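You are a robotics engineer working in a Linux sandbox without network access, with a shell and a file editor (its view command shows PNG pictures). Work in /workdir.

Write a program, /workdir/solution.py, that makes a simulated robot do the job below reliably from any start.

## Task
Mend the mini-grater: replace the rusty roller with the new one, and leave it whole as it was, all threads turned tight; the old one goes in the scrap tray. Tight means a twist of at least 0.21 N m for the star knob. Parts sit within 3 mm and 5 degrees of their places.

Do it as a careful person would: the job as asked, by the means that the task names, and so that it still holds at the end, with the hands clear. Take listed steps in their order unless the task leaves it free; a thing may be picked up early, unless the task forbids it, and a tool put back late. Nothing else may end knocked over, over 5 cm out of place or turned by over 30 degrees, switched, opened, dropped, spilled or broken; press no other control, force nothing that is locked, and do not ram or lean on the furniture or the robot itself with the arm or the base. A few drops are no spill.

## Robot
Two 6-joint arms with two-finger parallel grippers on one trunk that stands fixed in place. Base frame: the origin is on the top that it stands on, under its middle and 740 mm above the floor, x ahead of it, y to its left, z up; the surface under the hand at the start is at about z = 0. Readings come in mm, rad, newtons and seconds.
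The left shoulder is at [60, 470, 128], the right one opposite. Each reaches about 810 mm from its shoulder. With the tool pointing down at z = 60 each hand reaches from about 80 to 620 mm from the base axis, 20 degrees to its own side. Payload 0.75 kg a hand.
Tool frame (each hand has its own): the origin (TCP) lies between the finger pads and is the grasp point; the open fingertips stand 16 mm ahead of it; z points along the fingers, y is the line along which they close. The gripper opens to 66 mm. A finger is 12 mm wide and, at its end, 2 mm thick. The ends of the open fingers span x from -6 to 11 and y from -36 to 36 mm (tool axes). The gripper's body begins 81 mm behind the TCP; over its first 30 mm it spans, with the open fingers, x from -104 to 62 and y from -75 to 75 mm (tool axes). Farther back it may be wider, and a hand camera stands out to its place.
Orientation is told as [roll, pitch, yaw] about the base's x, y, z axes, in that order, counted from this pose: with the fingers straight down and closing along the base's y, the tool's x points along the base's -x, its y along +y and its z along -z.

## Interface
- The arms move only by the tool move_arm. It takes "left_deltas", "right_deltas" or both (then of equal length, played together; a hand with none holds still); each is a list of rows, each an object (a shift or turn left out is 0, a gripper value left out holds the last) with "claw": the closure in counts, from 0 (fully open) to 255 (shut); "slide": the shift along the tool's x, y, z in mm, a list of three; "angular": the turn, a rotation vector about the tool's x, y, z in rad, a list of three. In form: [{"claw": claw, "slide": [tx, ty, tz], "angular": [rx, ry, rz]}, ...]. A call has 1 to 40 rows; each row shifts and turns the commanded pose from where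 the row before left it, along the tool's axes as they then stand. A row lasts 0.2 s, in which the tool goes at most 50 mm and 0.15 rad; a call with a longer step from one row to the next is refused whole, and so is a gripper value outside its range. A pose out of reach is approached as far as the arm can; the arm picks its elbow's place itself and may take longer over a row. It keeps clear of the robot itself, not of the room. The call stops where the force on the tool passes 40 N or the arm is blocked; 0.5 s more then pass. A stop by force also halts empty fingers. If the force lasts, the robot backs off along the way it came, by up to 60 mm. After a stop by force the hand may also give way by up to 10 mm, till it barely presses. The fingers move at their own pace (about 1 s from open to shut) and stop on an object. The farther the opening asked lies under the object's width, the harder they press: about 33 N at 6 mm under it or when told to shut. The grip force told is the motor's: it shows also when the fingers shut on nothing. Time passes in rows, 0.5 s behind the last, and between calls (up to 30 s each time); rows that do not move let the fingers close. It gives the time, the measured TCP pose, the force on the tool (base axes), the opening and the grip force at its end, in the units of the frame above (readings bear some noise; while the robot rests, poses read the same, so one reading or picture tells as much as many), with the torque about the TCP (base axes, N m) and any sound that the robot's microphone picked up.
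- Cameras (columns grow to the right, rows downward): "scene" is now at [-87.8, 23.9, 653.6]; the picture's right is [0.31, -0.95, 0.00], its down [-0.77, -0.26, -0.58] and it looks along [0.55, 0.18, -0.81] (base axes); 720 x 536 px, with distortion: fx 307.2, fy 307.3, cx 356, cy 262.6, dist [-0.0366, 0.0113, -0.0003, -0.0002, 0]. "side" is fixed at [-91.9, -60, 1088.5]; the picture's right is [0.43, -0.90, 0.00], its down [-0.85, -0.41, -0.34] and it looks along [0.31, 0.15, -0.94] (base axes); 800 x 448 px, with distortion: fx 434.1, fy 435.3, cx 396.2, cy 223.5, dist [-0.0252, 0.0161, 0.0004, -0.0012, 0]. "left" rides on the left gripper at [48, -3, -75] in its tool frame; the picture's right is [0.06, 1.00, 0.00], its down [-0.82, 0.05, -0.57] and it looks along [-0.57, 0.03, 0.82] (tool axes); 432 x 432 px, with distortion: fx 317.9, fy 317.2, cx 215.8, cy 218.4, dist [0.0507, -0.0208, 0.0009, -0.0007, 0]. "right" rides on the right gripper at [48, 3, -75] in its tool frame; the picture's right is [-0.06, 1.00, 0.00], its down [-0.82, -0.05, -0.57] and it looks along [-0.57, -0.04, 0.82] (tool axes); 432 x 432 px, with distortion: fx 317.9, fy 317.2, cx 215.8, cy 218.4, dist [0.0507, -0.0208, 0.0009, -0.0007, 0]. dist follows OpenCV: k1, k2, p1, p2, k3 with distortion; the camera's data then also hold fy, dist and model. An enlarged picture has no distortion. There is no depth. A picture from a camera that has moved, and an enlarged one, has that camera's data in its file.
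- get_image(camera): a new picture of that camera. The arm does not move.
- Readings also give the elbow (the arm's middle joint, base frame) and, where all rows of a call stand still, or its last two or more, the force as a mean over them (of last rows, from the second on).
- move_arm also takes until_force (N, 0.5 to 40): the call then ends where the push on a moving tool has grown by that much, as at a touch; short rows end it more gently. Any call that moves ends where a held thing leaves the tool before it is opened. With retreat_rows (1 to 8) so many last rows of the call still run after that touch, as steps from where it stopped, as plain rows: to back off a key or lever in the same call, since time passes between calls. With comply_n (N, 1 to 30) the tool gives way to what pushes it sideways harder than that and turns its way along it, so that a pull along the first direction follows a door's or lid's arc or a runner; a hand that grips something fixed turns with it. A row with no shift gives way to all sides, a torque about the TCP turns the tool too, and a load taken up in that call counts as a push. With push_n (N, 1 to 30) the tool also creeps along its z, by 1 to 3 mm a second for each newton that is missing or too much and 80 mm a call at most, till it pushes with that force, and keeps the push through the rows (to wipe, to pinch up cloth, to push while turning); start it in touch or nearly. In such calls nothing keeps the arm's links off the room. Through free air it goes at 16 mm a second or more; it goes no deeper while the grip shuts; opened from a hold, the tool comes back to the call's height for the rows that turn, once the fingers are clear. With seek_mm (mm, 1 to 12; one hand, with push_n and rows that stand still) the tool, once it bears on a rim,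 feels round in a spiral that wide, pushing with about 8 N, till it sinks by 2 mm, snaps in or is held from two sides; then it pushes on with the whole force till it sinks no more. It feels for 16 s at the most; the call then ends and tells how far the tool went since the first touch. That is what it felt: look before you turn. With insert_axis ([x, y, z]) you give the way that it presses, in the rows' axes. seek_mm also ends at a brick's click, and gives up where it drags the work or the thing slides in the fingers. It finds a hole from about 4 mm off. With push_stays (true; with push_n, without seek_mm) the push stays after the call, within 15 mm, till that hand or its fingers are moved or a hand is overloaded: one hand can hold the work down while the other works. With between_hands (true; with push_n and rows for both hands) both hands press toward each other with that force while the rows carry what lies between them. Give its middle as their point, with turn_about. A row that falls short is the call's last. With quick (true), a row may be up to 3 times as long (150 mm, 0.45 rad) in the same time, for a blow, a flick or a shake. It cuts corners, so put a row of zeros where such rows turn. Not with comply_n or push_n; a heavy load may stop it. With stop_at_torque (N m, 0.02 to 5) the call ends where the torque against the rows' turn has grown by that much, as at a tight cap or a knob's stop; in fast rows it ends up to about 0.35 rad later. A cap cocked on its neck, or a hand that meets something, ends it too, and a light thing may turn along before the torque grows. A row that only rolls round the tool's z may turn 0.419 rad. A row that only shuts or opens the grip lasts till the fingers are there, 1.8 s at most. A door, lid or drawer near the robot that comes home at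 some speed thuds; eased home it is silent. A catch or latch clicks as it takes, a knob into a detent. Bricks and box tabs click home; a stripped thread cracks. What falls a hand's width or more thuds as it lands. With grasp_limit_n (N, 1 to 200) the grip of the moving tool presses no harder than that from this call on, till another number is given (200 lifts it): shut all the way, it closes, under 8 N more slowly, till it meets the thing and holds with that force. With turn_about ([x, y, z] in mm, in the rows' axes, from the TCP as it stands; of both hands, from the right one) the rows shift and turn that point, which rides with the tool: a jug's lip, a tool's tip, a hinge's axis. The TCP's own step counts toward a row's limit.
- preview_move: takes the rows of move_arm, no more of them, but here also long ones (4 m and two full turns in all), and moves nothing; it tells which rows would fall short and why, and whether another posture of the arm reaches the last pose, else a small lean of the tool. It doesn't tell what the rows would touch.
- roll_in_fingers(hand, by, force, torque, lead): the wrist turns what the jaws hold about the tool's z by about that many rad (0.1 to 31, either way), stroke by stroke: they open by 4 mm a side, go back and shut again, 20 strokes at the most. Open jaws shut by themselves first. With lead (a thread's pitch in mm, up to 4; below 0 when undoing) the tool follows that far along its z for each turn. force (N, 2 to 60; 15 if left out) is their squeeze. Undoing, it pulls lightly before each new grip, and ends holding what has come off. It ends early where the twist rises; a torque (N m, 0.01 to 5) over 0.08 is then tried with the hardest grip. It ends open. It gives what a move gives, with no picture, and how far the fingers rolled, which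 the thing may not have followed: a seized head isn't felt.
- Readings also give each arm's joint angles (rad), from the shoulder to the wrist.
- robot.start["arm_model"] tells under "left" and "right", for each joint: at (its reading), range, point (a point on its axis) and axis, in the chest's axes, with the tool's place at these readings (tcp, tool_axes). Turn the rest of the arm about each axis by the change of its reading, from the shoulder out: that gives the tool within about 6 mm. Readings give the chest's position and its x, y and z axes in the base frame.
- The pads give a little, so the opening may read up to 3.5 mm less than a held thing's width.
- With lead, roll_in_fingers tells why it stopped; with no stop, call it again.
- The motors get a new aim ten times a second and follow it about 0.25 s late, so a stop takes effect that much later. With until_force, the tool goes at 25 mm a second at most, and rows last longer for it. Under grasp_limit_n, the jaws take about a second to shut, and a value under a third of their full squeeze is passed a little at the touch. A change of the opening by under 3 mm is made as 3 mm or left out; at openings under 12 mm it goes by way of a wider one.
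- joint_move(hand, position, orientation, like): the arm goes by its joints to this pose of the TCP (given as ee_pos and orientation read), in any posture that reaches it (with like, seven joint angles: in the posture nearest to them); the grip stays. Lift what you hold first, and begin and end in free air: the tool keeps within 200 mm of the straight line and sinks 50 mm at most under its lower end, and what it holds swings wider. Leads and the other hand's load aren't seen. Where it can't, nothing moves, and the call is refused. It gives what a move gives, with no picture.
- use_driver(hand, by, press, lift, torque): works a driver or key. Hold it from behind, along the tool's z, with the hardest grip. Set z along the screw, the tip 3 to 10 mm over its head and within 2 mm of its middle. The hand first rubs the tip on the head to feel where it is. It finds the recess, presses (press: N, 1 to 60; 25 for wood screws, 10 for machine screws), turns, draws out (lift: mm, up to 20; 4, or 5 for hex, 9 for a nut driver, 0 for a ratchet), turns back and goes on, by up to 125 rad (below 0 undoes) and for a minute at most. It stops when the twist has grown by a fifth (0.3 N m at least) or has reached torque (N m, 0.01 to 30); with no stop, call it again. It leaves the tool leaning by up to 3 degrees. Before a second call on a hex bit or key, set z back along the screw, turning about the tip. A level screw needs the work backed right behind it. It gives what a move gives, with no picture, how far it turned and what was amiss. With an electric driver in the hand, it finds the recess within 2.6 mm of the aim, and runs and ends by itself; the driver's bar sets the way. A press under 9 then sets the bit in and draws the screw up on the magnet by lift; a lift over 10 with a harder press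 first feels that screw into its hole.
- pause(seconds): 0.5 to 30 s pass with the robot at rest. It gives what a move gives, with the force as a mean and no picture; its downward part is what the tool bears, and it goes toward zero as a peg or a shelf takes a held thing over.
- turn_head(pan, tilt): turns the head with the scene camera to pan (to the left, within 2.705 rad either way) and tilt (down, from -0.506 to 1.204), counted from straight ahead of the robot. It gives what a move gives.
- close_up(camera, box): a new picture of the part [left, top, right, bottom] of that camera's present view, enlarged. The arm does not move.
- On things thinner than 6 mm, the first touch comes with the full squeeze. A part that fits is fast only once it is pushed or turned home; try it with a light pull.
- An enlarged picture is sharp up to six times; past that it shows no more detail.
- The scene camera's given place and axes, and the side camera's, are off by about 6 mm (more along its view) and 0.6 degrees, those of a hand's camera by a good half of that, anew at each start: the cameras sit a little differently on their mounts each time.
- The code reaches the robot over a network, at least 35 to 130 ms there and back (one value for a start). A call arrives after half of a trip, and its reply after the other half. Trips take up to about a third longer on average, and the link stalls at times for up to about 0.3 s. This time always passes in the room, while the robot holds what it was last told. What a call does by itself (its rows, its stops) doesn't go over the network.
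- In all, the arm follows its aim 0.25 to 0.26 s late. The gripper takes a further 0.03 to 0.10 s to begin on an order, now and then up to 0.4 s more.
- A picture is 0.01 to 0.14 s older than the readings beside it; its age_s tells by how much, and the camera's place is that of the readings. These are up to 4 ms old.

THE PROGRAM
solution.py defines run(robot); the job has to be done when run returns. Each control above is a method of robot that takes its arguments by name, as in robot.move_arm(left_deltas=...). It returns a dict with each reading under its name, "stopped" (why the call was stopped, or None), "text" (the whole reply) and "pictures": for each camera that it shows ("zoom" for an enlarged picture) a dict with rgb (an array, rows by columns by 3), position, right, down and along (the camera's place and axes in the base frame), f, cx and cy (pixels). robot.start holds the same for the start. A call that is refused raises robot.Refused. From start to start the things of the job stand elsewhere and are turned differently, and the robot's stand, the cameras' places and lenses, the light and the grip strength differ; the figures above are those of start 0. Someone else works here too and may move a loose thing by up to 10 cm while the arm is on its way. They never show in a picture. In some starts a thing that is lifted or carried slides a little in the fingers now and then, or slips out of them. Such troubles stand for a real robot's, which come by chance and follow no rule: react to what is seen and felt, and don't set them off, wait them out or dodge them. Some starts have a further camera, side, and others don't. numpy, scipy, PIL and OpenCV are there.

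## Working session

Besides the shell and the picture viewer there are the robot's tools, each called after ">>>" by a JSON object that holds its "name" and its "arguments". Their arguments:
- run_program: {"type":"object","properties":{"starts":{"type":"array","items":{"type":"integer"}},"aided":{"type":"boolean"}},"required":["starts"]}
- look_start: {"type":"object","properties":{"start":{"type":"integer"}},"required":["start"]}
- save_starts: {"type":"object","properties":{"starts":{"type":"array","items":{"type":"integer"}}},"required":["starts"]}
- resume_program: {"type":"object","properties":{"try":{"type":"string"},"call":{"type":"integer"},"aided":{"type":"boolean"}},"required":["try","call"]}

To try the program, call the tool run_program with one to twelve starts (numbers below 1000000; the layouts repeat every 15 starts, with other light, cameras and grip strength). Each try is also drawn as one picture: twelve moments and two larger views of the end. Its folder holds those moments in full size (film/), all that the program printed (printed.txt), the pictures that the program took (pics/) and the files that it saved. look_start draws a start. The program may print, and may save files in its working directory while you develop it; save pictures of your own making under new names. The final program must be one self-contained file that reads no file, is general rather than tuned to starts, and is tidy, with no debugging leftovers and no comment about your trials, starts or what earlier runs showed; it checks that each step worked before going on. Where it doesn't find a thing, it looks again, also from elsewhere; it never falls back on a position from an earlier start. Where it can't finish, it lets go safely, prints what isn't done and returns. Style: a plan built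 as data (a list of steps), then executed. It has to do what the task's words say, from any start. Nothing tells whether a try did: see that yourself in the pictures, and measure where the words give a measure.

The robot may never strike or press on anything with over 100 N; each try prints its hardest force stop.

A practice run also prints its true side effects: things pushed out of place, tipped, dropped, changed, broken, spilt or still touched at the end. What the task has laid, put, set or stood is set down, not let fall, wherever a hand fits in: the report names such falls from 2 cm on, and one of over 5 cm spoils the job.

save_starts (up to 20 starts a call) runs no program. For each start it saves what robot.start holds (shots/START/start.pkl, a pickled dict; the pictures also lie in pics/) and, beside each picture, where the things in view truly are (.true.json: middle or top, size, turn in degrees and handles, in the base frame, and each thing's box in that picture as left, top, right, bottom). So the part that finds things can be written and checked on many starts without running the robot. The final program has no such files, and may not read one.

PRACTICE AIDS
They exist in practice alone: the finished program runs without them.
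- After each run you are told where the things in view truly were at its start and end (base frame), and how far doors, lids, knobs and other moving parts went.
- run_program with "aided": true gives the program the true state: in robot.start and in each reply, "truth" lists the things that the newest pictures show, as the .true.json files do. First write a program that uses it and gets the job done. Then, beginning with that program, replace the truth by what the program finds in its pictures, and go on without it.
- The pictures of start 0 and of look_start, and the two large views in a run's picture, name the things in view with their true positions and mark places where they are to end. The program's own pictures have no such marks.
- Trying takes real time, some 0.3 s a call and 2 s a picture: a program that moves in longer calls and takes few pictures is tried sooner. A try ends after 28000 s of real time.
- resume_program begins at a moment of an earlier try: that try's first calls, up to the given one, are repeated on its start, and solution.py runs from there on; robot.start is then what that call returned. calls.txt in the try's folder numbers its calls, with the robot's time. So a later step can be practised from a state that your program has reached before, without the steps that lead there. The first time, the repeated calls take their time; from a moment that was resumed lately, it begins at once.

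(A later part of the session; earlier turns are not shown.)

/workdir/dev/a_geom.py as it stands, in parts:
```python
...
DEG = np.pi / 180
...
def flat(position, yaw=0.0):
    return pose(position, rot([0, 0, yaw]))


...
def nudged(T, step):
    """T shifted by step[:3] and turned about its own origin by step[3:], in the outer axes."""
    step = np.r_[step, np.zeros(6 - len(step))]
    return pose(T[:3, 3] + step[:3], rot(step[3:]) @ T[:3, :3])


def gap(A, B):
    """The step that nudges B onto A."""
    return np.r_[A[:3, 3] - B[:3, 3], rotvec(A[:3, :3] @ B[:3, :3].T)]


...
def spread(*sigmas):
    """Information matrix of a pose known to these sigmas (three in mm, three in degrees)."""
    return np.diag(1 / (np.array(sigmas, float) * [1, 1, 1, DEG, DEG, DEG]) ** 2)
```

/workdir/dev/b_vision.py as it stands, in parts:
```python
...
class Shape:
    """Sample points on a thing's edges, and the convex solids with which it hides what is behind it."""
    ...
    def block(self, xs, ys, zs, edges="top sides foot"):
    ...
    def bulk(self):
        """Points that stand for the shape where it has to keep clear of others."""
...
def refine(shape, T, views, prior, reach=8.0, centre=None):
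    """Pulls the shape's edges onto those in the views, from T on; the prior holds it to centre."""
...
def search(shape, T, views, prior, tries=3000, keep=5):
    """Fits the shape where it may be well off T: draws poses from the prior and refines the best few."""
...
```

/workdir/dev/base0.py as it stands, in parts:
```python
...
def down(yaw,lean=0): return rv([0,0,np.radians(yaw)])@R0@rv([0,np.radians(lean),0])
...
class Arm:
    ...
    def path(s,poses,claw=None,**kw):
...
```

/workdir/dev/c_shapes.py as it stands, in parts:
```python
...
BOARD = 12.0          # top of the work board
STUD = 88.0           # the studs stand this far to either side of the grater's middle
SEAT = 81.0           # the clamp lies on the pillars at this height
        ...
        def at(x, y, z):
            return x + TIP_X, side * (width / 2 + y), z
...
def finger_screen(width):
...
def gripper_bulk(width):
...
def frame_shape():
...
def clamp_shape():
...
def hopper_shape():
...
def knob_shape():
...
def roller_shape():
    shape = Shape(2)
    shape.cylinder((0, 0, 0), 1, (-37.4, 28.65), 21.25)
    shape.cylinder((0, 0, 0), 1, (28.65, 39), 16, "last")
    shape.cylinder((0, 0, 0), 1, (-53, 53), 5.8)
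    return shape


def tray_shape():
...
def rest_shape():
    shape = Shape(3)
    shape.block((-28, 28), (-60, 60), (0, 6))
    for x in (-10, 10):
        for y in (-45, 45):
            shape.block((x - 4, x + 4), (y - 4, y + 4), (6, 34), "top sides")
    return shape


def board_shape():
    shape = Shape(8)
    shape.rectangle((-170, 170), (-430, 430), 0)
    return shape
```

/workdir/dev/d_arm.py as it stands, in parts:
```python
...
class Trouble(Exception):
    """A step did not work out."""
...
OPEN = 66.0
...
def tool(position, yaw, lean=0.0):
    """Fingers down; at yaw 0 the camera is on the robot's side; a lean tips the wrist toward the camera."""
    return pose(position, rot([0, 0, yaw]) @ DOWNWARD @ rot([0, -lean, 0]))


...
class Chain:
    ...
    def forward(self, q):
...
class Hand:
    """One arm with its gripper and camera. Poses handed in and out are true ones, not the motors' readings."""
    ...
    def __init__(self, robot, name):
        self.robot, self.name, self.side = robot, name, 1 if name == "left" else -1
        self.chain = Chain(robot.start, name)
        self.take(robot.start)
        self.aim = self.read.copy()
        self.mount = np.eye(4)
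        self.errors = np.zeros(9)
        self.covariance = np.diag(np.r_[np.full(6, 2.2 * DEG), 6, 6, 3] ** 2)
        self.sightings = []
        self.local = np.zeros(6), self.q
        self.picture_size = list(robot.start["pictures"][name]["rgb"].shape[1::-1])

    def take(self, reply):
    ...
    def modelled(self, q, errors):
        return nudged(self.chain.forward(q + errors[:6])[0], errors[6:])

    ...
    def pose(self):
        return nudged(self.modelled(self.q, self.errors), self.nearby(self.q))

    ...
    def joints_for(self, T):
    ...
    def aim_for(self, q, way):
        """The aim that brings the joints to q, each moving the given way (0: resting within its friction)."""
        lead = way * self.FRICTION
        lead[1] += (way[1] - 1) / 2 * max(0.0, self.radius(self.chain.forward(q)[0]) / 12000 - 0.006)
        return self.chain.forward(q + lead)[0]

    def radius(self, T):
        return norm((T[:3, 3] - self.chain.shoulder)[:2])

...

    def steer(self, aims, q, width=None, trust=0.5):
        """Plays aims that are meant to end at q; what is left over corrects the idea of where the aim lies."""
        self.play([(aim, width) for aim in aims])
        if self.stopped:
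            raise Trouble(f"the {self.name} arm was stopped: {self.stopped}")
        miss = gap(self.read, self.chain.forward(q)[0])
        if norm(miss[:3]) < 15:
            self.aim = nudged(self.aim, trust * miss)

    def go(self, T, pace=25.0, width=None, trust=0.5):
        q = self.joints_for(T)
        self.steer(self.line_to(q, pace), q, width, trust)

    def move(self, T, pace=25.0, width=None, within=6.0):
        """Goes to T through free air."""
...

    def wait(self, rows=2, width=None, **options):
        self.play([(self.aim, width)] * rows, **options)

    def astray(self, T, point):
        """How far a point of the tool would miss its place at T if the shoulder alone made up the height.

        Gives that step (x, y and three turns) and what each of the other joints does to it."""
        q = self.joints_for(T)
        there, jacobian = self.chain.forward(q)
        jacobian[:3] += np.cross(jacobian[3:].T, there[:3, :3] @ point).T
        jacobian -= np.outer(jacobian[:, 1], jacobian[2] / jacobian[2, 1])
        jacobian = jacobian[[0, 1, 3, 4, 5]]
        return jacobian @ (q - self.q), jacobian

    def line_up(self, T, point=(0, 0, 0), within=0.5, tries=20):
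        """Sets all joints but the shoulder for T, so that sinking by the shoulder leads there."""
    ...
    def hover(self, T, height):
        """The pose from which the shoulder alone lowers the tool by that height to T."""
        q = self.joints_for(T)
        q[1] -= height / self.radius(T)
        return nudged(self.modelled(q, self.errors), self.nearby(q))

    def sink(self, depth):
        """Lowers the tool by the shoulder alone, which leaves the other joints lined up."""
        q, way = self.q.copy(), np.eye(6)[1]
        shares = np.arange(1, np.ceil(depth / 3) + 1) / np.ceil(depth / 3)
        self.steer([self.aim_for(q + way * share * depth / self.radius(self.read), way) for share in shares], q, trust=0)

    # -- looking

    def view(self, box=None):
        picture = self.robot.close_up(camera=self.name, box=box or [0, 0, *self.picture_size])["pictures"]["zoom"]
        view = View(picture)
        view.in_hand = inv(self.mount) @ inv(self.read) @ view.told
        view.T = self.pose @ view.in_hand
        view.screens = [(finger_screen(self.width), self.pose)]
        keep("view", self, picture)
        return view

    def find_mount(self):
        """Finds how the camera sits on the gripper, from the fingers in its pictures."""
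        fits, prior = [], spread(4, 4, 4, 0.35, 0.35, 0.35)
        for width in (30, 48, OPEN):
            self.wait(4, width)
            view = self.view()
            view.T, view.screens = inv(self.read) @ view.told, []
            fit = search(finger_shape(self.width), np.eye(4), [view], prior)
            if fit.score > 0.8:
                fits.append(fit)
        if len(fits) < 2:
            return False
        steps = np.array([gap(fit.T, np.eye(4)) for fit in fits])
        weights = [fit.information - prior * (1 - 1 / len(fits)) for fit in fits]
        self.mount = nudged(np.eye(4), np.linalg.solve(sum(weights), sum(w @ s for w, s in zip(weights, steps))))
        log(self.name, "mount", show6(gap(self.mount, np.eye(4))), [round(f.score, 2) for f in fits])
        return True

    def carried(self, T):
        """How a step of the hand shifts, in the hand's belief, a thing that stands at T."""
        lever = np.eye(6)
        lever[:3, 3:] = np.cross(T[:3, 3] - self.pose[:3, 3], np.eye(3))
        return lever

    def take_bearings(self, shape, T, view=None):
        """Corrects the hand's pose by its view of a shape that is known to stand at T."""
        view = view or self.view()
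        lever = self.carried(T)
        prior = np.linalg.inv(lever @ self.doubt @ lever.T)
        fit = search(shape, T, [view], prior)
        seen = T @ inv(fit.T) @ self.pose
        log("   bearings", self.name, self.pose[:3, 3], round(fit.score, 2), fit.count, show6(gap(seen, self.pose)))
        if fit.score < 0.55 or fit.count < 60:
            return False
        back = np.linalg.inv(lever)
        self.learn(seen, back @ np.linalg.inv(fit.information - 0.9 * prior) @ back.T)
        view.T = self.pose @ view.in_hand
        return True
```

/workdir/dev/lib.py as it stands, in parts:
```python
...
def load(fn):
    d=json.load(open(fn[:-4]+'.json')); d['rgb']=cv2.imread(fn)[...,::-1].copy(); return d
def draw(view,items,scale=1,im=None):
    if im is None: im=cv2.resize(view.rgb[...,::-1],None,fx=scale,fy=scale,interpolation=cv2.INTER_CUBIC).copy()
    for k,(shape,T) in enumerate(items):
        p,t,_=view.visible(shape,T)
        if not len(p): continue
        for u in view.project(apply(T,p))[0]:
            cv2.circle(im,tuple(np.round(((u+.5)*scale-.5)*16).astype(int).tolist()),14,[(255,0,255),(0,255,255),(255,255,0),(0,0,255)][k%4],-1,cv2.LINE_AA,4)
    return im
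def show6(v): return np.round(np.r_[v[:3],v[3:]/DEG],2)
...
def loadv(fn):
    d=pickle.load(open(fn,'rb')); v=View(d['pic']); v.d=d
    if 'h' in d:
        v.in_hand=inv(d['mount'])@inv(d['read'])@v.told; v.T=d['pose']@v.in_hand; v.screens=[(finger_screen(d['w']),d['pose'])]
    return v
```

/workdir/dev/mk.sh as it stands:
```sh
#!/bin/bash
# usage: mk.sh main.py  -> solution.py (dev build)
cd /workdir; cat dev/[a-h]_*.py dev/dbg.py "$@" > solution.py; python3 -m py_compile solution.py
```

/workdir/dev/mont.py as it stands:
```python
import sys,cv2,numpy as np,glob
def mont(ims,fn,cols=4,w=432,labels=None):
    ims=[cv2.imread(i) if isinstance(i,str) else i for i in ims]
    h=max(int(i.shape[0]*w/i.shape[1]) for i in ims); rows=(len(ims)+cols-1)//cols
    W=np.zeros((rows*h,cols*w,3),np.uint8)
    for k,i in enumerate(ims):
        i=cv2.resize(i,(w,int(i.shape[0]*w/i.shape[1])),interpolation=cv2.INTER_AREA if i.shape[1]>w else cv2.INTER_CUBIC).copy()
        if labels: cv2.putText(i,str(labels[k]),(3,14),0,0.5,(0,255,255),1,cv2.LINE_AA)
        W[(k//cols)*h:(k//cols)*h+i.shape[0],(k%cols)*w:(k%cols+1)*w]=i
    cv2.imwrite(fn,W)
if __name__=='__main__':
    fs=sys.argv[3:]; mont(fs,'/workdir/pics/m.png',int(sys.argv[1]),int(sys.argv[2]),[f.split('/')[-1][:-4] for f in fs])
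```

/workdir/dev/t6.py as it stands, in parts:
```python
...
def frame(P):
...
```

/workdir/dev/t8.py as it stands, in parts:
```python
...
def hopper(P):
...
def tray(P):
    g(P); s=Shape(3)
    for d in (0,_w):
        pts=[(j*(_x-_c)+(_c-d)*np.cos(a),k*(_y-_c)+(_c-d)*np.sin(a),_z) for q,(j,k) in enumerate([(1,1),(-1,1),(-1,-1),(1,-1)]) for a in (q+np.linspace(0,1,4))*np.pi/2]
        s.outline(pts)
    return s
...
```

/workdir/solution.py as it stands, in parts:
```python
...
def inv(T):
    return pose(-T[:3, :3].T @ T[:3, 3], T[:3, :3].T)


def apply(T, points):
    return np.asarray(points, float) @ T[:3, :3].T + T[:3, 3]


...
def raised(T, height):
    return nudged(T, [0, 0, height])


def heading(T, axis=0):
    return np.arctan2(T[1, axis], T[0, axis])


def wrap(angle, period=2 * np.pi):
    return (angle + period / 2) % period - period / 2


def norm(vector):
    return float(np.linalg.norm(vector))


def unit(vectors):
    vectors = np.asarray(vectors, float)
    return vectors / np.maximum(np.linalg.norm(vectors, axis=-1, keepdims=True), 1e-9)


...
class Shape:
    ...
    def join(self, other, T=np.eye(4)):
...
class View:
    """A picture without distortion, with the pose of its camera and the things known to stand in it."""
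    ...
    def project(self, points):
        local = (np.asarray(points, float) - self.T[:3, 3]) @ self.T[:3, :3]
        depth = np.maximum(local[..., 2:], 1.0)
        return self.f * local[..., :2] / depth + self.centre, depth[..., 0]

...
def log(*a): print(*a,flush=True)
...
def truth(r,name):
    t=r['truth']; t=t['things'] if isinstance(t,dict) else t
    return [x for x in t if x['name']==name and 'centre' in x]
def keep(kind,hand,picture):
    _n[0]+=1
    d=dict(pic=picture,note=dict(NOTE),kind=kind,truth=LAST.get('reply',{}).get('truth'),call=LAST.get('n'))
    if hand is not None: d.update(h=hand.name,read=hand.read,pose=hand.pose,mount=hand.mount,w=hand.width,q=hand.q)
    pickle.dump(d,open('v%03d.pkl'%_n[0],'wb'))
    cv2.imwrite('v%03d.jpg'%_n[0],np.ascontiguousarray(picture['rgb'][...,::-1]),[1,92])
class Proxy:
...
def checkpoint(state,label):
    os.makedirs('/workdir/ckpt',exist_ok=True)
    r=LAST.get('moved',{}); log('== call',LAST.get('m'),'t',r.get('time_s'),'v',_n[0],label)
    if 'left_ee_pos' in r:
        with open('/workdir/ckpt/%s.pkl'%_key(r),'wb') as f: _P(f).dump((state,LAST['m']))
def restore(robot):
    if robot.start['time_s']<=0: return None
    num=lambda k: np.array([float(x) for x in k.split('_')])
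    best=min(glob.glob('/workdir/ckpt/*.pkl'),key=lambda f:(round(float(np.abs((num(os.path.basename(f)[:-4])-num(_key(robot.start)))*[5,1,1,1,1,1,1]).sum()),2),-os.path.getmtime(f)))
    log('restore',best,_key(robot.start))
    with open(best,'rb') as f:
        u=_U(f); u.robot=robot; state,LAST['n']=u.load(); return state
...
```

View /workdir/pics/m.png

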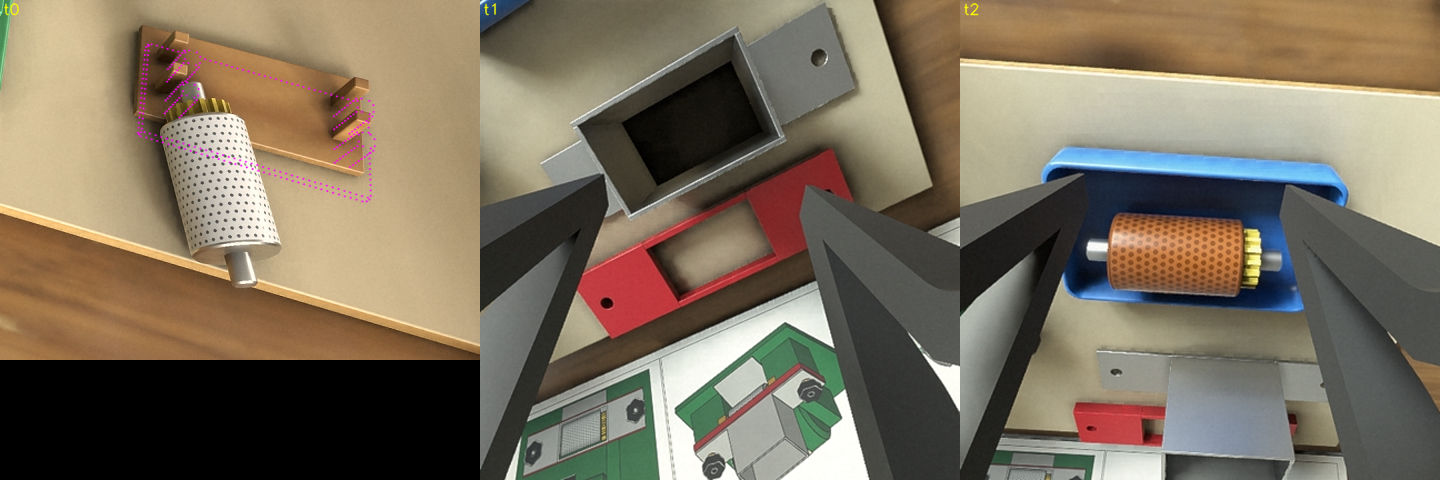

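```bash
cd /workdir; python3 - <<'E'
import sys; sys.path.insert(0,'/workdir/dev')
from lib import *
v=loadv('/workdir/runs/019_start0/v006.pkl')
R=roller_shape(); f=search(R,flat([204,-208,33],-73*DEG),[v],spread(12,12,.1,.1,.1,3)); print(f.score,show6(gap(f.T,flat([204,-208,33],-73*DEG))))
v.T=nudged(v.T,-gap(f.T,flat([204,-208,33],-73*DEG))[:3]); v.screens=[(R,flat([204,-208,33],-73*DEG))]
def rest(t,px,py,a,b):
    shape = Shape(2)
    shape.block((-28, 28), (-60, 60), (0, t))
    for x in (-px, px):
        for y in (-py, py): shape.block((x - a, x + a), (y - b, y + b), (t, 34), "top sides")
    return shape
p=np.array([5,10,47,3.,3.]); T=flat([265,-230,12]); 
def sc(p): 
    return refine(rest(*p),T,[v],spread(2,2,.1,.1,.1,1),6)
best=sc(p).score
for it in range(3):
    for k in range(5):
        for d in (-2,-1,-.5,.5,1,2):
            q=p.copy(); q[k]+=d
            if q[k]<1.5: continue
            s=sc(q).score
            if s>best+.003: best,p=s,q
print(p,best,show6(gap(sc(p).T,T)))
cv2.imwrite('pics/t0.png',draw(v,[(rest(*p),sc(p).T)])[:330,150:650])
E
```

```text
0.8171656521960436 [ 9.9   3.    0.03 -0.01  0.03  0.26]
[ 5.5 10.  47.   3.5  3.5] 0.8137613724157857 [ 2.73  0.84  0.04 -0.15  0.    0.57]
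```

View /workdir/pics/t0.png

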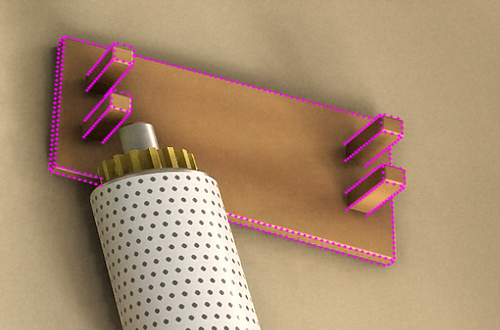

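```bash
cd /workdir; python3 - <<'E'
s=open('dev/c_shapes.py').read()
s=s.replace("(-60, 60), (0, 6))","(-60, 60), (0, 5.5))").replace("for y in (-45, 45):\n            shape.block((x - 4, x + 4), (y - 4, y + 4), (6, 34)","for y in (-47, 47):\n            shape.block((x - 3.5, x + 3.5), (y - 3.5, y + 3.5), (5.5, 34)")
open('dev/c_shapes.py','w').write(s)
s=open('dev/d_arm.py').read()
s=s.replace("        self.take(robot.start)\n","        self.load = None\n        self.take(robot.start)\n")
s=s.replace("    def steer(self, aims, q, width=None, trust=0.5):","    def steer(self, aims, q, width=None, trust=0.5):")
old=s[s.index("    def wait("):s.index("    def astray(")]
s=s.replace(old,'''    def fingers(self, width):
        self.play([(self.aim, width)])

    def relax(self):
        """Takes the push out of the arm where it stands."""
        self.steer([self.aim_for(self.q, np.zeros(6))], self.q, trust=0)

    @property
    def push(self):
        """The upward force on the tool that the shoulder feels, its friction included."""
        swing = self.chain.forward(self.q)[1][:3, 1]
        return swing @ self.force / swing[2]

''')
s=s.replace("            self.wait(4, width)\n","            self.play([(self.aim, width)] * 3)\n")
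s=s.replace('''    # -- looking
''','''    def arrive(self, T, within=0.6):
        """Goes the last centimetres to T, slowly and closely."""
        for _ in range(3):
            self.go(T, pace=6)
            self.line_up(T, within=within)
            if abs(gap(T, self.pose)[2]) < 2:
                break

    def lower(self, T, beyond):
        """Goes straight down to T and at most that far beyond, till the tool bears on something; tells how far above T."""
        height = gap(self.pose, T)[2]
        trail = []
        while height > -beyond - 8:
            height -= 6 if height > 4 else 4
            self.go(raised(T, height), pace=3, trust=0)
            left = gap(self.pose, T)[2]
            trail.append("%.1f,%.1f,%.1f|%d" % (*gap(self.pose, T)[:3], self.push))
            if self.push > 16 or left - height > 8:
                break
        log("   lower", *trail)
        self.relax()
        return gap(self.pose, T)[2]

    def draw(self, height, limit=24):
        """Lifts what the fingers hold straight up; gives up where it holds back harder than the limit."""
        start = self.pose
        trail = []
        for goal in np.arange(6, height + 14, 6):
            self.go(raised(start, goal), pace=3, trust=0)
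            risen = gap(self.pose, start)[2]
            trail.append("%.1f,%.1f,%.1f|%d" % (*gap(self.pose, start)[:3], self.push))
            if risen > height or -self.push > limit or goal - risen > 11:
                break
        log("   draw", *trail)
        if risen < height:
            self.relax()
        return risen > height

    def twist(self, q, angles, width=None, **options):
        """Turns the wrist alone, through these angles (anticlockwise from above) from the posture q."""
        spin = np.eye(6)[5] * np.sign(self.chain.forward(q)[1][5, 5])
        way = spin * np.sign(angles[-1] - (self.q - q) @ spin)
        first = [] if width is None else [(self.aim, width)]
        self.play(first + [(self.aim_for(q + angle * spin, way), None) for angle in angles], **options)
        return (self.q - q) @ spin

    # -- looking
''')
old=s[s.index("    def view(self, box=None):"):s.index("    def find_mount(")]
s=s.replace(old,'''    def view(self, around=None):
        """A picture of the hand's camera, enlarged to the part that holds these points if any are given."""
        box = np.r_[0, 0, self.lens.size]
        if around is not None:
            self.lens.T = self.pose @ self.lens.in_hand
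            pixels = self.lens.project(around)[0]
            half = np.clip(0.5 * np.ptp(pixels, axis=0).max() + 25, 60, self.lens.size.min() / 2)
            middle = np.clip((pixels.min(0) + pixels.max(0)) / 2, half, self.lens.size - half)
            box = np.r_[middle - half, middle + half]
        picture = self.robot.close_up(camera=self.name, box=[int(k) for k in box])["pictures"]["zoom"]
        view = View(picture)
        view.in_hand = self.lens.in_hand = inv(self.mount) @ inv(self.read) @ view.told
        view.T = self.pose @ view.in_hand
        view.screens = [(finger_screen(self.width), self.pose)]
        keep("view", self, picture)
        return view

''')
s=s.replace('''        self.picture_size = list(robot.start["pictures"][name]["rgb"].shape[1::-1])\n''','''        self.lens = View(robot.start["pictures"][name])\n''')
s=s.replace("    def take_bearings(self, shape, T, view=None):","    def take_bearings(self, shape, T, view):").replace("        view = view or self.view()\n","")
open('dev/d_arm.py','w').write(s)
E
cat > dev/e_cell.py <<'E'

# ---------------------------------------------------------------- what stands on the table

class Thing:
    """Something on the table. T is its pose as last seen; foot is how far its origin lies above what it rests on."""

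    def __init__(self, name, shape, foot=0.0):
        self.name, self.shape, self.foot, self.bulk = name, shape, foot, shape.bulk()
        self.T = None


class Part(Thing):
    """A part of the grater.

    seat: its origin in the grater; entry: how far above that it meets the grater; hold: the TCP's height above its
    origin; width: the opening at which it is gripped; yaws, leans: the ways in which the tool may take it."""

    def __init__(self, name, shape, seat, entry, hold, width, opening, yaws=(-90, 90), leans=(0,), foot=0.0):
        super().__init__(name, shape, foot)
        self.seat, self.entry, self.hold, self.width, self.opening = flat(seat), entry, hold, width, opening
        self.grips = [inv(tool([0, 0, hold], yaw * DEG, lean * DEG)) for lean in leans for yaw in yaws]
        self.mounted, self.grip = True, None


THREAD = 7.0          # a knob rises this far before it leaves its thread
STROKE = 60 * DEG     # from one hollow of a knob to the next
APPROACH = 36.0       # the hand looks from this far above where it grips


def parts():
    knob = dict(shape=knob_shape(), entry=15, hold=21, width=31.3, opening=46, yaws=range(0, 360, 60))
    roller = dict(shape=roller_shape(), seat=(0, -0.3, 74), entry=14, hold=9, width=41.3, opening=56,
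                  leans=(0, 10, -10, 18, -18, 26, -26), foot=21.25)
    return [Part("left knob", seat=(0, STUD, 93), **knob),
            Part("right knob", seat=(0, -STUD, 93), **knob),
            Part("hopper", hopper_shape(), (0, 0, SEAT + 10), entry=17, hold=66, width=51.5, opening=OPEN),
            Part("clamp", clamp_shape(), (0, 0, SEAT), entry=27, hold=15.3, width=55.4, opening=OPEN),
            Part("rusty roller", **roller),
            Part("new roller", **roller)]


class Relief:
    """How high the things stand over each spot of the table."""

    CELL, CORNER, SIZE = 3.0, np.array([-150.0, -800.0]), (320, 534)

    def __init__(self, things):
        heights = np.full(self.SIZE, -100, np.float32)
        for thing in things:
            points = apply(thing.T, thing.bulk)
            low, high = self.cells(points.min(0) - 5), self.cells(points.max(0) + 5)
            grid = np.mgrid[low[0]:high[0] + 1, low[1]:high[1] + 1].reshape(2, -1).T
            above = np.column_stack([grid * self.CELL + self.CORNER, np.full(len(grid), 400.0)])
            entry = thing.shape.entry(apply(inv(thing.T), above), np.tile(-400 * thing.T[2, :3], (len(grid), 1)))
            np.maximum.at(heights, tuple(grid.T), 400 * (1 - np.minimum(entry, 1.25)))
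            np.maximum.at(heights, tuple(self.cells(points).T), points[:, 2])
        self.widened = {0: heights}

    def cells(self, points):
        return np.clip(np.round((points[..., :2] - self.CORNER) / self.CELL).astype(int), 0, np.array(self.SIZE) - 1)

    def headroom(self, points, margin):
        """How far the points stay above all that stands within the margin of them."""
        if margin not in self.widened:
            disc = cv2.getStructuringElement(cv2.MORPH_ELLIPSE, (2 * round(margin / self.CELL) + 1,) * 2)
            self.widened[margin] = cv2.dilate(self.widened[0], disc)
        return float((points[:, 2] - self.widened[margin][tuple(self.cells(points).T)]).min())

    def clearance(self, points):
        """How far the points stay clear of the things, up to 36 mm; below 0 where they meet one."""
        for margin in (36, 30, 24, 18, 12, 9, 6, 3, 0):
            if self.headroom(points, margin) > min(margin, 10):
                return margin
        return -10


class Cell:
    """The robot and what it knows of the table."""

    def __init__(self, robot):
        self.robot = robot
        self.hands = [Hand(robot, "left"), Hand(robot, "right")]
        self.frame = Thing("grater", frame_shape(), -BOARD)
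        self.tray, self.rest = Thing("tray", tray_shape()), Thing("rest", rest_shape())
        self.board = Thing("board", board_shape())
        self.parts = {part.name: part for part in parts()}
        self.parts["new roller"].mounted = False

    def things(self, without=()):
        """All that is known to stand on the table or on the grater."""
        for part in self.parts.values():
            if part.mounted and self.frame.T is not None:
                part.T = self.frame.T @ part.seat
        held = [hand.load for hand in self.hands]
        return [thing for thing in (self.frame, self.tray, self.rest, *self.parts.values())
                if thing.T is not None and thing not in held and thing not in without]

    def assembly(self):
        """The grater with what is mounted on it; the knobs may be turned any way, and only hide what is behind."""
        shape = Shape().join(self.frame.shape)
        for part in self.parts.values():
            if part.mounted and "knob" not in part.name:
                shape.join(part.shape, part.seat)
        return shape

    # -- getting about

    def home(self, hand):
        return tool([300, hand.side * 330, 280], -hand.side * 30 * DEG)

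    def travel(self, hand, T, width=None):
        """Takes the hand to T: straight up, across as low as the things allow, and straight down."""
        for other in self.hands:
            if other is not hand and norm(gap(other.pose, self.home(other))[:3]) > 30 and hand.busy is not other:
                other.busy = hand
                self.travel(other, self.home(other))
                other.busy = None
        relief, start = Relief(self.things()), hand.pose
        points = gripper_bulk(max(hand.width, width or 0))
        if hand.load:
            points = np.vstack([points, apply(hand.load.grip, hand.load.bulk)])
        first, last = hand.q, hand.joints_for(T)
        shares = np.linspace(0, 1, 2 + int(norm(gap(T, start)[:2]) / 10 + np.abs(last - first).max() / 0.1))
        path = [pose(start[:3, 3] + s * gap(T, start)[:3], hand.modelled(first + s * (last - first), hand.errors)[:3, :3]) for s in shares]
        lifts = np.array([max(0.0, 14 - relief.headroom(apply(P, points), 15)) for P in path])
        if len(path) <= 3:
            lifts[:] = 0
        corners, k = [0], 0
        while k < len(path) - 1:
            k += 1 + int(np.argmax((lifts[k + 1:] - lifts[k]) / (shares[k + 1:] - shares[k]) + 1e-6 * shares[k + 1:]))
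            corners.append(k)
        stops = [raised(path[k], lifts[k]) for k in corners if lifts[k] > 2]
        log("   travel", hand.name, start[:3, 3], *[P[:3, 3] for P in stops], T[:3, 3])
        for P in stops + [T]:
            hand.move(P, width=width)

    # -- seeing with the hands' cameras

    def view(self, hand, subject=(), around=None):
        """A picture of the hand's camera, in which all but the subject is known to stand in the way."""
        view = hand.view(around)
        view.screens += [(thing.shape, thing.T) for thing in self.things(subject)]
        if hand.load and hand.load not in subject:
            view.screens.append((hand.load.shape, hand.pose @ hand.load.grip))
        return view

    def take_bearings(self, hand):
        subject = [self.frame] + [part for part in self.parts.values() if part.mounted and "knob" not in part.name]
        return hand.take_bearings(self.assembly(), self.frame.T, self.view(hand, subject))

    def sight(self, hand, thing, off=4.0, turned=4.0):
        """Looks for a thing near its last pose; gives the fit if it is there."""
        view = self.view(hand, [thing], apply(thing.T, thing.bulk))
        fit = search(thing.shape, thing.T, [view], spread(off, off, 2, 1.5, 1.5, turned))
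        log("   sight", thing.name, round(fit.score, 2), fit.count, show6(gap(fit.T, thing.T)))
        return fit if fit.score > 0.55 and fit.count > 30 else None

    def check_grip(self, hand):
        """Makes sure that the part is still between the fingers, and measures how it sits there."""
        part = hand.load
        if abs(hand.width - part.width) > 4:
            raise Trouble(f"the {part.name} is not in the fingers")
        T = hand.pose @ part.grip
        round_ = "knob" in part.name
        play = np.linalg.inv(spread(2.5, 0.6, 2.5, 2 if round_ else 0.6, 3, 8 if round_ else 0.5))
        lever = hand.carried(T) @ np.kron(np.eye(2), hand.pose[:3, :3])
        view = self.view(hand, [part], apply(T, part.bulk))
        fit = search(part.shape, T, [view], np.linalg.inv(lever @ play @ lever.T))
        log("   grip", part.name, hand.width, round(fit.score, 2), fit.count, show6(gap(inv(hand.pose) @ fit.T, part.grip)))
        if fit.score < 0.5:
            raise Trouble(f"the {part.name} is not seen in the fingers")
        part.grip = inv(hand.pose) @ fit.T
E
cat > dev/g_work.py <<'E'

# ---------------------------------------------------------------- choosing hands, grips and places

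def free_pose(cell, part):
    """The part's pose on the grater when nothing holds it there."""
    return raised(cell.frame.T @ part.seat, THREAD if "knob" in part.name else 0)


def ease(hand, T, lift):
    """How comfortably the hand works at T and that far above it: 0 at the limit of its reach, 1 well within."""
    try:
        postures = [hand.joints_for(P) for P in (T, raised(T, lift))]
    except Trouble:
        return 0.0
    spare = min(min(q[2] - 0.5, (np.ptp(hand.chain.range, axis=1) / 2 - np.abs(q - hand.chain.range.mean(1))).min() - 0.25) for q in postures)
    return float(np.clip(spare / 0.4, 0, 1))


def knob_pose(cell, hand, part, turn):
    """The tool at a mounted knob, turned from where the fingers stand beside the hopper."""
    return free_pose(cell, part) @ tool([0, 0, part.hold], -hand.side * 90 * DEG + turn)


def nearest_hand(cell, T):
    return min(cell.hands, key=lambda hand: hand.radius(T))


def choose_grip(cell, part, target=None):
    """The hand and grip that serve best for taking the part from where it is to the target."""
    relief, options = Relief(cell.things([part])), []
    for hand in cell.hands:
        for grip in part.grips:
            T = part.T @ inv(grip)
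            if "knob" in part.name:
                ends = [T, knob_pose(cell, hand, part, 0)]
            else:
                ends = [T] + ([] if target is None else [target @ inv(grip)])
            comfort = min(ease(hand, P, APPROACH + 30 * ("roller" in part.name)) for P in ends)
            room = 18 if part.mounted else min(18, relief.clearance(apply(T, gripper_bulk(part.opening))))
            facing = min(unit(hand.chain.shoulder[:2] - P[:2, 3]) @ unit(P[:2, 0]) for P in ends)
            lean = np.arccos(-T[2, 2]) / DEG
            if comfort > 0 and room >= 0:
                merit = np.sqrt(comfort) + 0.4 * np.sqrt(room / 18) + 0.1 * facing - lean / 100 - max(hand.radius(P) for P in ends) / 1000
                options.append((merit, hand, grip))
    if not options:
        raise Trouble(f"no hand gets at the {part.name}")
    return max(options, key=lambda option: option[0])[1:]


def choose_spot(cell, hand, part):
    """A free spot on the board where the hand can put its part down without being in the way later."""
    relief, options = Relief(cell.things()), []
    needed = [thing for thing in (cell.tray, cell.parts["new roller"]) if thing in cell.things()]
    near = Relief(needed)
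    fingers = apply(inv(part.grip), gripper_bulk(part.opening))
    here = hand.pose @ part.grip
    for x in np.arange(-150, 151, 15):
        for y in np.arange(-405, 406, 15):
            for turn in (0,) if "knob" in part.name else (0, 90, -90):
                T = flat(apply(cell.board.T, [x, y, part.foot]), heading(here) + turn * DEG)
                if not 250 < hand.radius(T) < 500:
                    continue
                body = apply(T, part.bulk)
                on_board = apply(inv(cell.board.T), body)
                if on_board[:, 0].min() < -160 or on_board[:, 0].max() > 150 or np.abs(on_board[:, 1]).max() > 420 or x > 90:
                    continue
                room = min(relief.clearance(body), relief.clearance(apply(T, fingers)) + 12)
                tall = np.ptp(part.bulk[:, 2]) > 40
                if room >= 18 and near.headroom(body * [1, 1, 0], 48 if tall else 30) > 0:
                    options.append((room - norm(gap(T, here)[:2]) / 8 - abs(turn) / 30, T))
    for _, T in sorted(options, key=lambda option: -option[0]):
        if ease(hand, T @ inv(part.grip), 60) > 0.5:
            return T
    raise Trouble(f"there is no free spot for the {part.name}")


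# ---------------------------------------------------------------- handling the parts

def close_on(cell, hand, part, T):
    """Shuts the fingers on the part, which stands at T."""
    hand.fingers(0)
    if abs(hand.width - part.width) > 4:
        hand.fingers(part.opening)
        raise Trouble(f"the fingers missed the {part.name}")
    part.grip = inv(hand.pose) @ T
    part.grip[1, 3] = 0


def lift(cell, hand, part):
    """Lifts the gripped part clear and measures how it sits in the fingers; tells whether it came."""
    was_mounted, start = part.mounted, hand.pose
    if not hand.draw(gap(part.T, cell.frame.T @ part.seat)[2] * -1 * 0 + part.entry + 6 if was_mounted else 12):
        hand.lower(start, 0)
        hand.fingers(part.opening)
        return False
    hand.load, part.mounted = part, False
    cell.check_grip(hand)
    return True


def pick(cell, part, target=None):
    """Takes a part that is loose, or mounted but free; gives the hand that holds it."""
    hand, grip = choose_grip(cell, part, target)
    cell.travel(hand, raised(part.T @ inv(grip), APPROACH), part.opening)
    if part.mounted:
        if not cell.take_bearings(hand):
            raise Trouble("the grater is not seen where it stood")
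    else:
        fit = cell.sight(hand, part, 5, 20 if "knob" in part.name else 5)
        if fit is None:
            raise Trouble(f"the {part.name} is not where it was")
        part.T = flat(fit.T[:3, 3], heading(fit.T, 1) - np.pi / 2)
        hand.move(raised(part.T @ inv(grip), APPROACH - 8), within=2)
    T = part.T @ inv(grip)
    hand.arrive(T, 0.6 if part.mounted else 1.0)
    log("   at", show6(gap(hand.pose, T)))
    close_on(cell, hand, part, part.T)
    if not lift(cell, hand, part):
        raise Trouble(f"the {part.name} does not come off")
    return hand


def let_go(cell, hand):
    """Opens the fingers and rises from the part."""
    part = hand.load
    part.T, hand.load = hand.pose @ part.grip, None
    hand.fingers(part.opening)
    hand.move(raised(hand.pose, APPROACH), pace=8)


def set_down(cell, hand, T):
    """Puts the held part down gently at T."""
    part = hand.load
    cell.travel(hand, raised(T @ inv(part.grip), 30))
    cell.check_grip(hand)
    hand.move(raised(T @ inv(part.grip), 10), pace=8, within=3)
    left = hand.lower(T @ inv(part.grip), 18)
    if left > 7:
        raise Trouble(f"something is in the way of the {part.name}")
    let_go(cell, hand)
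    part.T = flat(part.T[:3, 3], heading(part.T, 1) - np.pi / 2)
    fit = cell.sight(hand, part)
    if fit is None:
        raise Trouble(f"the {part.name} did not stay where it was put")
    part.T = flat(fit.T[:3, 3], heading(fit.T, 1) - np.pi / 2)


def seat(cell, hand, target):
    """Leads the held part onto the grater, down to the target; tells how far above it the part bears."""
    part = hand.load
    entry = part.entry - gap(target, cell.frame.T @ part.seat)[2]
    cell.travel(hand, raised(target @ inv(part.grip), entry + 25))
    cell.take_bearings(hand)
    for _ in range(5):
        cell.check_grip(hand)
        for look in (True, False):
            engaged = raised(target, entry - 4) @ inv(part.grip)
            if look:
                hand.move(hand.hover(engaged, 15), pace=8, within=3)
            hand.line_up(engaged, part.grip[:3, 3])
            if look:
                cell.take_bearings(hand)
                cell.check_grip(hand)
        for _ in range(4):
            above = gap(hand.pose, engaged)[2]
            if above < 1 or hand.push > 12:
                break
            hand.sink(above + 1 + 3 * _)
            log("   sink", show6(gap(hand.pose @ part.grip, engaged @ part.grip)), round(hand.push, 1))
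        if gap(hand.pose, engaged)[2] < 1.5:
            cell.check_grip(hand)
            left = hand.lower(target @ inv(part.grip), 4)
            if left < 4:
                return left
        log("   not in", show6(gap(hand.pose @ part.grip, target)))
        if not hand.draw(entry + 8 - gap(hand.pose @ part.grip, target)[2]):
            break
    raise Trouble(f"the {part.name} does not go on")


def stand_at_knob(cell, hand, part):
    """Brings the open fingers round a mounted knob; gives the posture in the middle of a stroke and the knob's hollows."""
    T = knob_pose(cell, hand, part, 0)
    cell.travel(hand, raised(T, 22), part.opening)
    if not cell.take_bearings(hand):
        raise Trouble("the grater is not seen where it stood")
    fit = cell.sight(hand, part, 1.5, 25)
    if fit is None:
        raise Trouble(f"the {part.name} is not seen on its stud")
    hand.arrive(T)
    return hand.q.copy(), wrap(heading(fit.T) - heading(T), STROKE)


def regrip(cell, hand, part, q, angle):
    """Opens the fingers, turns them to that angle and mends the hand's place if it has drifted."""
    hand.twist(q, np.linspace(0, 1, 4)[1:] * (angle - hand.twist_angle(q)) + hand.twist_angle(q), part.opening)
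    miss = gap(hand.read, hand.chain.forward(np.r_[q[:5], hand.q[5]])[0])
    if norm(miss[:2]) > 1.2 or abs(miss[2]) > 3:
        log("   drift", show6(miss))
        hand.arrive(knob_pose(cell, hand, part, angle))
        q[:5] = hand.q[:5]


def unscrew(cell, part):
    """Turns a knob off its stud and lifts it; gives the hand that holds it."""
    hand = nearest_hand(cell, part.T)
    for strokes in (40, 6, 12, 24):
        q, angle = stand_at_knob(cell, hand, part)
        for _ in range(strokes):
            regrip(cell, hand, part, q, angle)
            hand.twist(q, np.linspace(angle, STROKE / 2, 4)[1:], 0)
            angle = -STROKE / 2
            if hand.stopped or abs(hand.width - part.width) > 4:
                raise Trouble(f"the fingers lost the {part.name}")
        close_on(cell, hand, part, flat(free_pose(cell, part)[:3, 3], heading(hand.pose)))
        if lift(cell, hand, part):
            return hand
    raise Trouble(f"the {part.name} does not come off")


def tighten(cell, hand, part):
    """Turns a mounted knob down its stud till it is tight."""
    q, angle = stand_at_knob(cell, hand, part)
    for stroke in range(60):
        regrip(cell, hand, part, q, angle)
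        angle = hand.twist(q, np.arange(angle - 7.5 * DEG, -STROKE / 2 - 7 * DEG, -7.5 * DEG), 0, stop_at_torque=0.12)
        if abs(hand.width - part.width) > 4:
            raise Trouble(f"the fingers lost the {part.name}")
        if hand.stopped or hand.moment[2] > 0.2:
            log("   stroke", stroke, round(angle / DEG), hand.moment[2])
            for angle in np.arange(angle, -STROKE / 2 - 15 * DEG, -2.5 * DEG):
                hand.twist(q, [angle] * 3)
                log("      ", round(angle / DEG), hand.moment[2], round((hand.twist_angle(q) - angle) / DEG, 1))
                if hand.moment[2] > 0.4:
                    hand.relax()
                    hand.fingers(part.opening)
                    hand.move(raised(hand.pose, 25), pace=8)
                    return
        angle = wrap(angle, STROKE) if abs(angle + STROKE / 2) > 4 * DEG else STROKE / 2
    raise Trouble(f"the {part.name} does not get tight")


# ---------------------------------------------------------------- the steps of the plan

def calibrate(cell):
    for hand in cell.hands:
        side = hand.side
        cell.travel(hand, tool([330, side * 260, 200], -side * 60 * DEG))
        hand.find_mount()
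        along = np.clip(side * (side * 470 - cell.frame.T[1, 3]) - 350, 100, 240)
        for x, y, z, yaw in ((-20, along, 240, 20), (0, along + 30, 200, 120), (0, along, 200, 90)):
            cell.travel(hand, cell.frame.T @ tool([x, side * y, z], -side * yaw * DEG))
            cell.take_bearings(hand)


def take_off(cell, name):
    part = cell.parts[name]
    hand = unscrew(cell, part) if "knob" in name else pick(cell, part)
    set_down(cell, hand, choose_spot(cell, hand, part))


def scrap(cell, name):
    part = cell.parts[name]
    hand = pick(cell, part, raised(cell.tray.T, 4 + part.foot))
    cell.travel(hand, raised(cell.tray.T, 4 + part.foot + 50) @ inv(part.grip))
    fit = cell.sight(hand, cell.tray, 6, 3)
    if fit is None:
        raise Trouble("the tray is not where it was")
    cell.tray.T = flat(fit.T[:3, 3], heading(fit.T))
    set_down(cell, hand, raised(cell.tray.T, 4 + part.foot))


def put_on(cell, name):
    part = cell.parts[name]
    target = free_pose(cell, part)
    hand = pick(cell, part, target)
    if "knob" in name:
        target = flat(target[:3, 3], heading(knob_pose(cell, hand, part, STROKE / 2) @ part.grip))
    log("   seated", seat(cell, hand, target))
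    if "knob" in name:
        hand.twist(hand.q.copy(), -np.arange(1, 4) * STROKE / 3)
    let_go(cell, hand)
    part.mounted = True
    cell.things()
    cell.take_bearings(hand)
    cell.sight(hand, part, 2, 20 if "knob" in name else 2)


def screw_tight(cell, name):
    part = cell.parts[name]
    tighten(cell, nearest_hand(cell, part.T), part)


def clear_away(cell):
    for hand in cell.hands:
        cell.travel(hand, cell.home(hand), OPEN)
E
python3 - <<'E'
s=open('/workdir/dev/d_arm.py').read()
s=s.replace("self.load = None\n","self.load = self.busy = None\n")
s=s.replace('''    def twist(self, q, angles, width=None, **options):''','''    def twist_angle(self, q):
        return (self.q[5] - q[5]) * np.sign(self.chain.forward(q)[1][5, 5])

    def twist(self, q, angles, width=None, **options):''')
open('/workdir/dev/d_arm.py','w').write(s)
s=open('/workdir/dev/g_work.py').read()
s=s.replace("gap(part.T, cell.frame.T @ part.seat)[2] * -1 * 0 + part.entry + 6 if was_mounted else 12","part.entry + 6 - THREAD * (\"knob\" in part.name) if was_mounted else 12")
open('/workdir/dev/g_work.py','w').write(s)
E
cat > dev/y1.py <<'E'
def survey(cell):
    st=cell.robot.start; rng=np.random.default_rng(1)
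    for h in cell.hands: h.move(cell.home(h))
    c=truth(st,'steel hopper')[0]['centre']; G=flat([c[0],c[1],0]); off=np.r_[rng.normal(size=2)*2,0]
    cell.frame.T=nudged(G,off); cell.board.T=nudged(G@flat([70,0,12]),off); cell.tray.T=nudged(G@flat([-20,270,12]),off*2); cell.rest.T=nudged(G@flat([0,-250,12]),-off)
    r=truth(st,'new roller')[0]; cell.parts['new roller'].T=nudged(flat(r['centre'],(r['yaw']+90)*DEG),-off)
    cell.things()
PLAN=[(survey,),(calibrate,),(take_off,'left knob'),(take_off,'right knob'),(take_off,'hopper'),(take_off,'clamp'),(scrap,'rusty roller'),
      (put_on,'new roller'),(put_on,'clamp'),(put_on,'hopper'),(put_on,'left knob'),(screw_tight,'left knob'),(put_on,'right knob'),(screw_tight,'right knob'),(clear_away,)]
def run(robot):
    robot=Proxy(robot); s=restore(robot) or dict(cell=Cell(robot),i=0)
    for step in PLAN[s['i']:]:
        try: step[0](s['cell'],*step[1:])
        except Trouble as t: log('TROUBLE',t); break
        s['i']+=1; checkpoint(s,step[0].__name__+str(step[1:]))
    log('\n'*300+'.'*1500)
E
sed -i "s/^    log('\\\\n'\*300+'.'\*1500)//" dev/y1.py; rm -f ckpt/7[01]*.pkl; dev/mk.sh dev/y1.py; tail -3 solution.py
```

```text
        except Trouble as t: log('TROUBLE',t); break
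        s['i']+=1; checkpoint(s,step[0].__name__+str(step[1:]))
```

>>> {"name": "run_program", "arguments": {"starts": [0], "aided": true}}

```text
start 0: the program ran to its end; ended at 671 s after 326 calls; force stops 0; side effects: parut clamp is still touched; picture: runs/031_start0/film.png
truly, at the start (base frame, mm): new roller middle [204.0, -208.0, 33.0], turned -163.0 degrees; red bearing clamp middle [265.0, 20.0, 86.0], turned -90.0 degrees; steel hopper middle [265.0, 20.0, 128.0], turned -90.0 degrees; star knob middle [265.0, 108.0, 104.0], turned -90.0 degrees; star knob middle [265.0, -68.0, 104.0], turned -90.0 degrees; rusty roller middle [266.0, 20.0, 74.0], turned -90.0 degrees; scrap tray top [245.0, 290.0, 16.0], turned -90.0 degrees; green grater frame middle [307.0, 20.0, 60.0], turned -90.0 degrees; roller rest middle [265.0, -230.0, 29.0], turned -90.0 degrees; beige work board middle [335.0, 20.0, 6.0], turned -90.0 degrees; scrap tray middle [245.0, 290.0, 25.0], turned -90.0 degrees
truly, at the end (base frame, mm): new roller middle [204.0, -208.0, 33.0], turned -163.0 degrees; red bearing clamp middle [265.0, 21.0, 126.0], turned -90.0 degrees; steel hopper middle [426.0, 320.0, 50.0], turned -90.0 degrees; star knob middle [351.0, 200.0, 23.0], turned 105.0 degrees; star knob middle [348.0, -161.0, 23.0], turned 143.0 degrees; rusty roller middle [266.0, 20.0, 74.0], turned -90.0 degrees; scrap tray top [245.0, 290.0, 16.0], turned -90.0 degrees; green grater frame middle [308.0, 20.0, 60.0], turned -90.0 degrees; beige work board middle [335.0, 20.0, 6.0], turned -90.0 degrees; roller rest middle [266.0, -230.0, 29.0], turned -90.0 degrees; scrap tray middle [245.0, 290.0, 25.0], turned -90.0 degrees; grater leaflet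 middle [635.0, 260.0, 133.0], turned -90.0 degrees
  2.2   0.33  0.04 -0.02]
   lined up in 0 [ 0.24  0.03 -0.01  0.11 -0.23]
   drift [ 0.    0.5   3.1   0.4   0.14 -0.18]
   lined up in 1 [ 0.34  0.52  0.17 -0.26 -0.04]
   drift [ 0.2   1.5   3.    0.39 -0.2   0.06]
   lined up in 0 [-0.16 -0.17 -0.02 -0.02 -0.05]
   drift [-0.6   1.2   1.3   0.24 -0.02  0.08]
   lined up in 1 [ 0.24 -0.17 -0.06  0.14  0.  ]
   draw 0.5,-0.2,6.6|-9 0.8,0.4,9.9|-9 0.6,0.2,19.5|-9
   grip right knob 31.6 0.77 116 [ 0.05  0.4  -1.02  0.28  1.9   6.48]
   travel right [265.87 -65.34 142.69] [265.87 -65.34 160.37] [ 297.75 -100.1   129.31] [ 329.63 -134.85   96.17] [ 350.88 -158.01   64.14]
   grip right knob 31.6 0.84 116 [ 1.22  0.02 -0.29 -0.1   0.7   0.07]
   lower -0.4,-1.0,1.9|6 -0.4,-0.8,1.4|5 -0.2,-0.7,0.8|15 -0.1,-0.6,0.5|25
   sight right knob 0.87 119 [-1.38  1.28 -0.64 -0.29  0.06 -0.45]
== call 270 t 601.9 v 22 take_off('right knob',)
   travel right [ 350.58 -156.92   71.44] [ 300. -330.  280.]
   travel left [299.6  331.14 279.06] [265.69  21.64 196.01] [265.69  21.64 193.  ]
   bearings left [266.61  20.27 194.12] 0.77 772 [-0.45  0.39 -1.48  0.12  0.04  0.03]
   lined up in 4 [-0.08  0.2   0.11  0.21 -0.09]
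   at [ 0.1  -0.25 -1.   -0.01 -0.16  0.09]
   draw -0.8,0.5,2.2|-10 -0.6,0.7,10.5|-10 -0.9,0.8,15.3|-9 -0.5,1.6,18.9|-9 -0.5,1.3,24.4|-9
   grip hopper 51.5 0.93 309 [-0.22  0.14  0.48 -0.31 -0.4  -0.11]
   travel left [265.73  23.12 180.42] [265.73  23.12 184.67] [280.96  51.54 186.46] [284.77  58.64 186.47] [288.58  65.75 186.48] [292.39  72.85 186.49] [296.2   79.96 186.5 ] [300.    87.07 186.51] [307.62 101.28 186.51] [345.7  172.33 172.01] [425.66 321.55 107.48]
   grip hopper 51.5 0.88 312 [-0.09 -1.01  0.75  0.64 -0.15  0.12]
   lower 0.1,-0.3,4.4|5 -0.0,-0.0,0.2|10 -0.0,-0.0,-0.1|20
   sight hopper 0.98 284 [ 0.55 -0.15  1.26 -0.01 -0.18 -0.07]
== call 305 t 646.7 v 26 take_off('hopper',)
   travel left [424.99 321.15 114.69] [424.99 321.15 118.58] [315.   114.35 137.12] [311.21 107.22 137.12] [307.41 100.09 137.11] [303.62  92.96 137.1 ] [299.83  85.82 137.1 ] [265.69  21.64 132.3 ]
   bearings left [264.56  22.76 132.16] 0.86 679 [-0.64  0.04  0.2   0.05  0.03 -0.03]
   lined up in 2 [ 0.6   0.18 -0.21 -0.43 -0.12]
   at [-0.57 -0.24  1.08  0.1   0.37  0.12]
   draw 0.1,0.6,3.9|-10 0.6,-0.7,10.4|-11 0.4,-0.3,15.6|-11 0.1,-0.2,21.1|-11 -0.2,0.6,27.4|-12 0.1,-0.4,32.6|-12 0.0,0.4,40.0|-11
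   grip clamp 55.4 0.91 336 [ 0.43 -0.56  0.2   0.11  0.1  -0.02]
TROUBLE there is no free spot for the clamp
```

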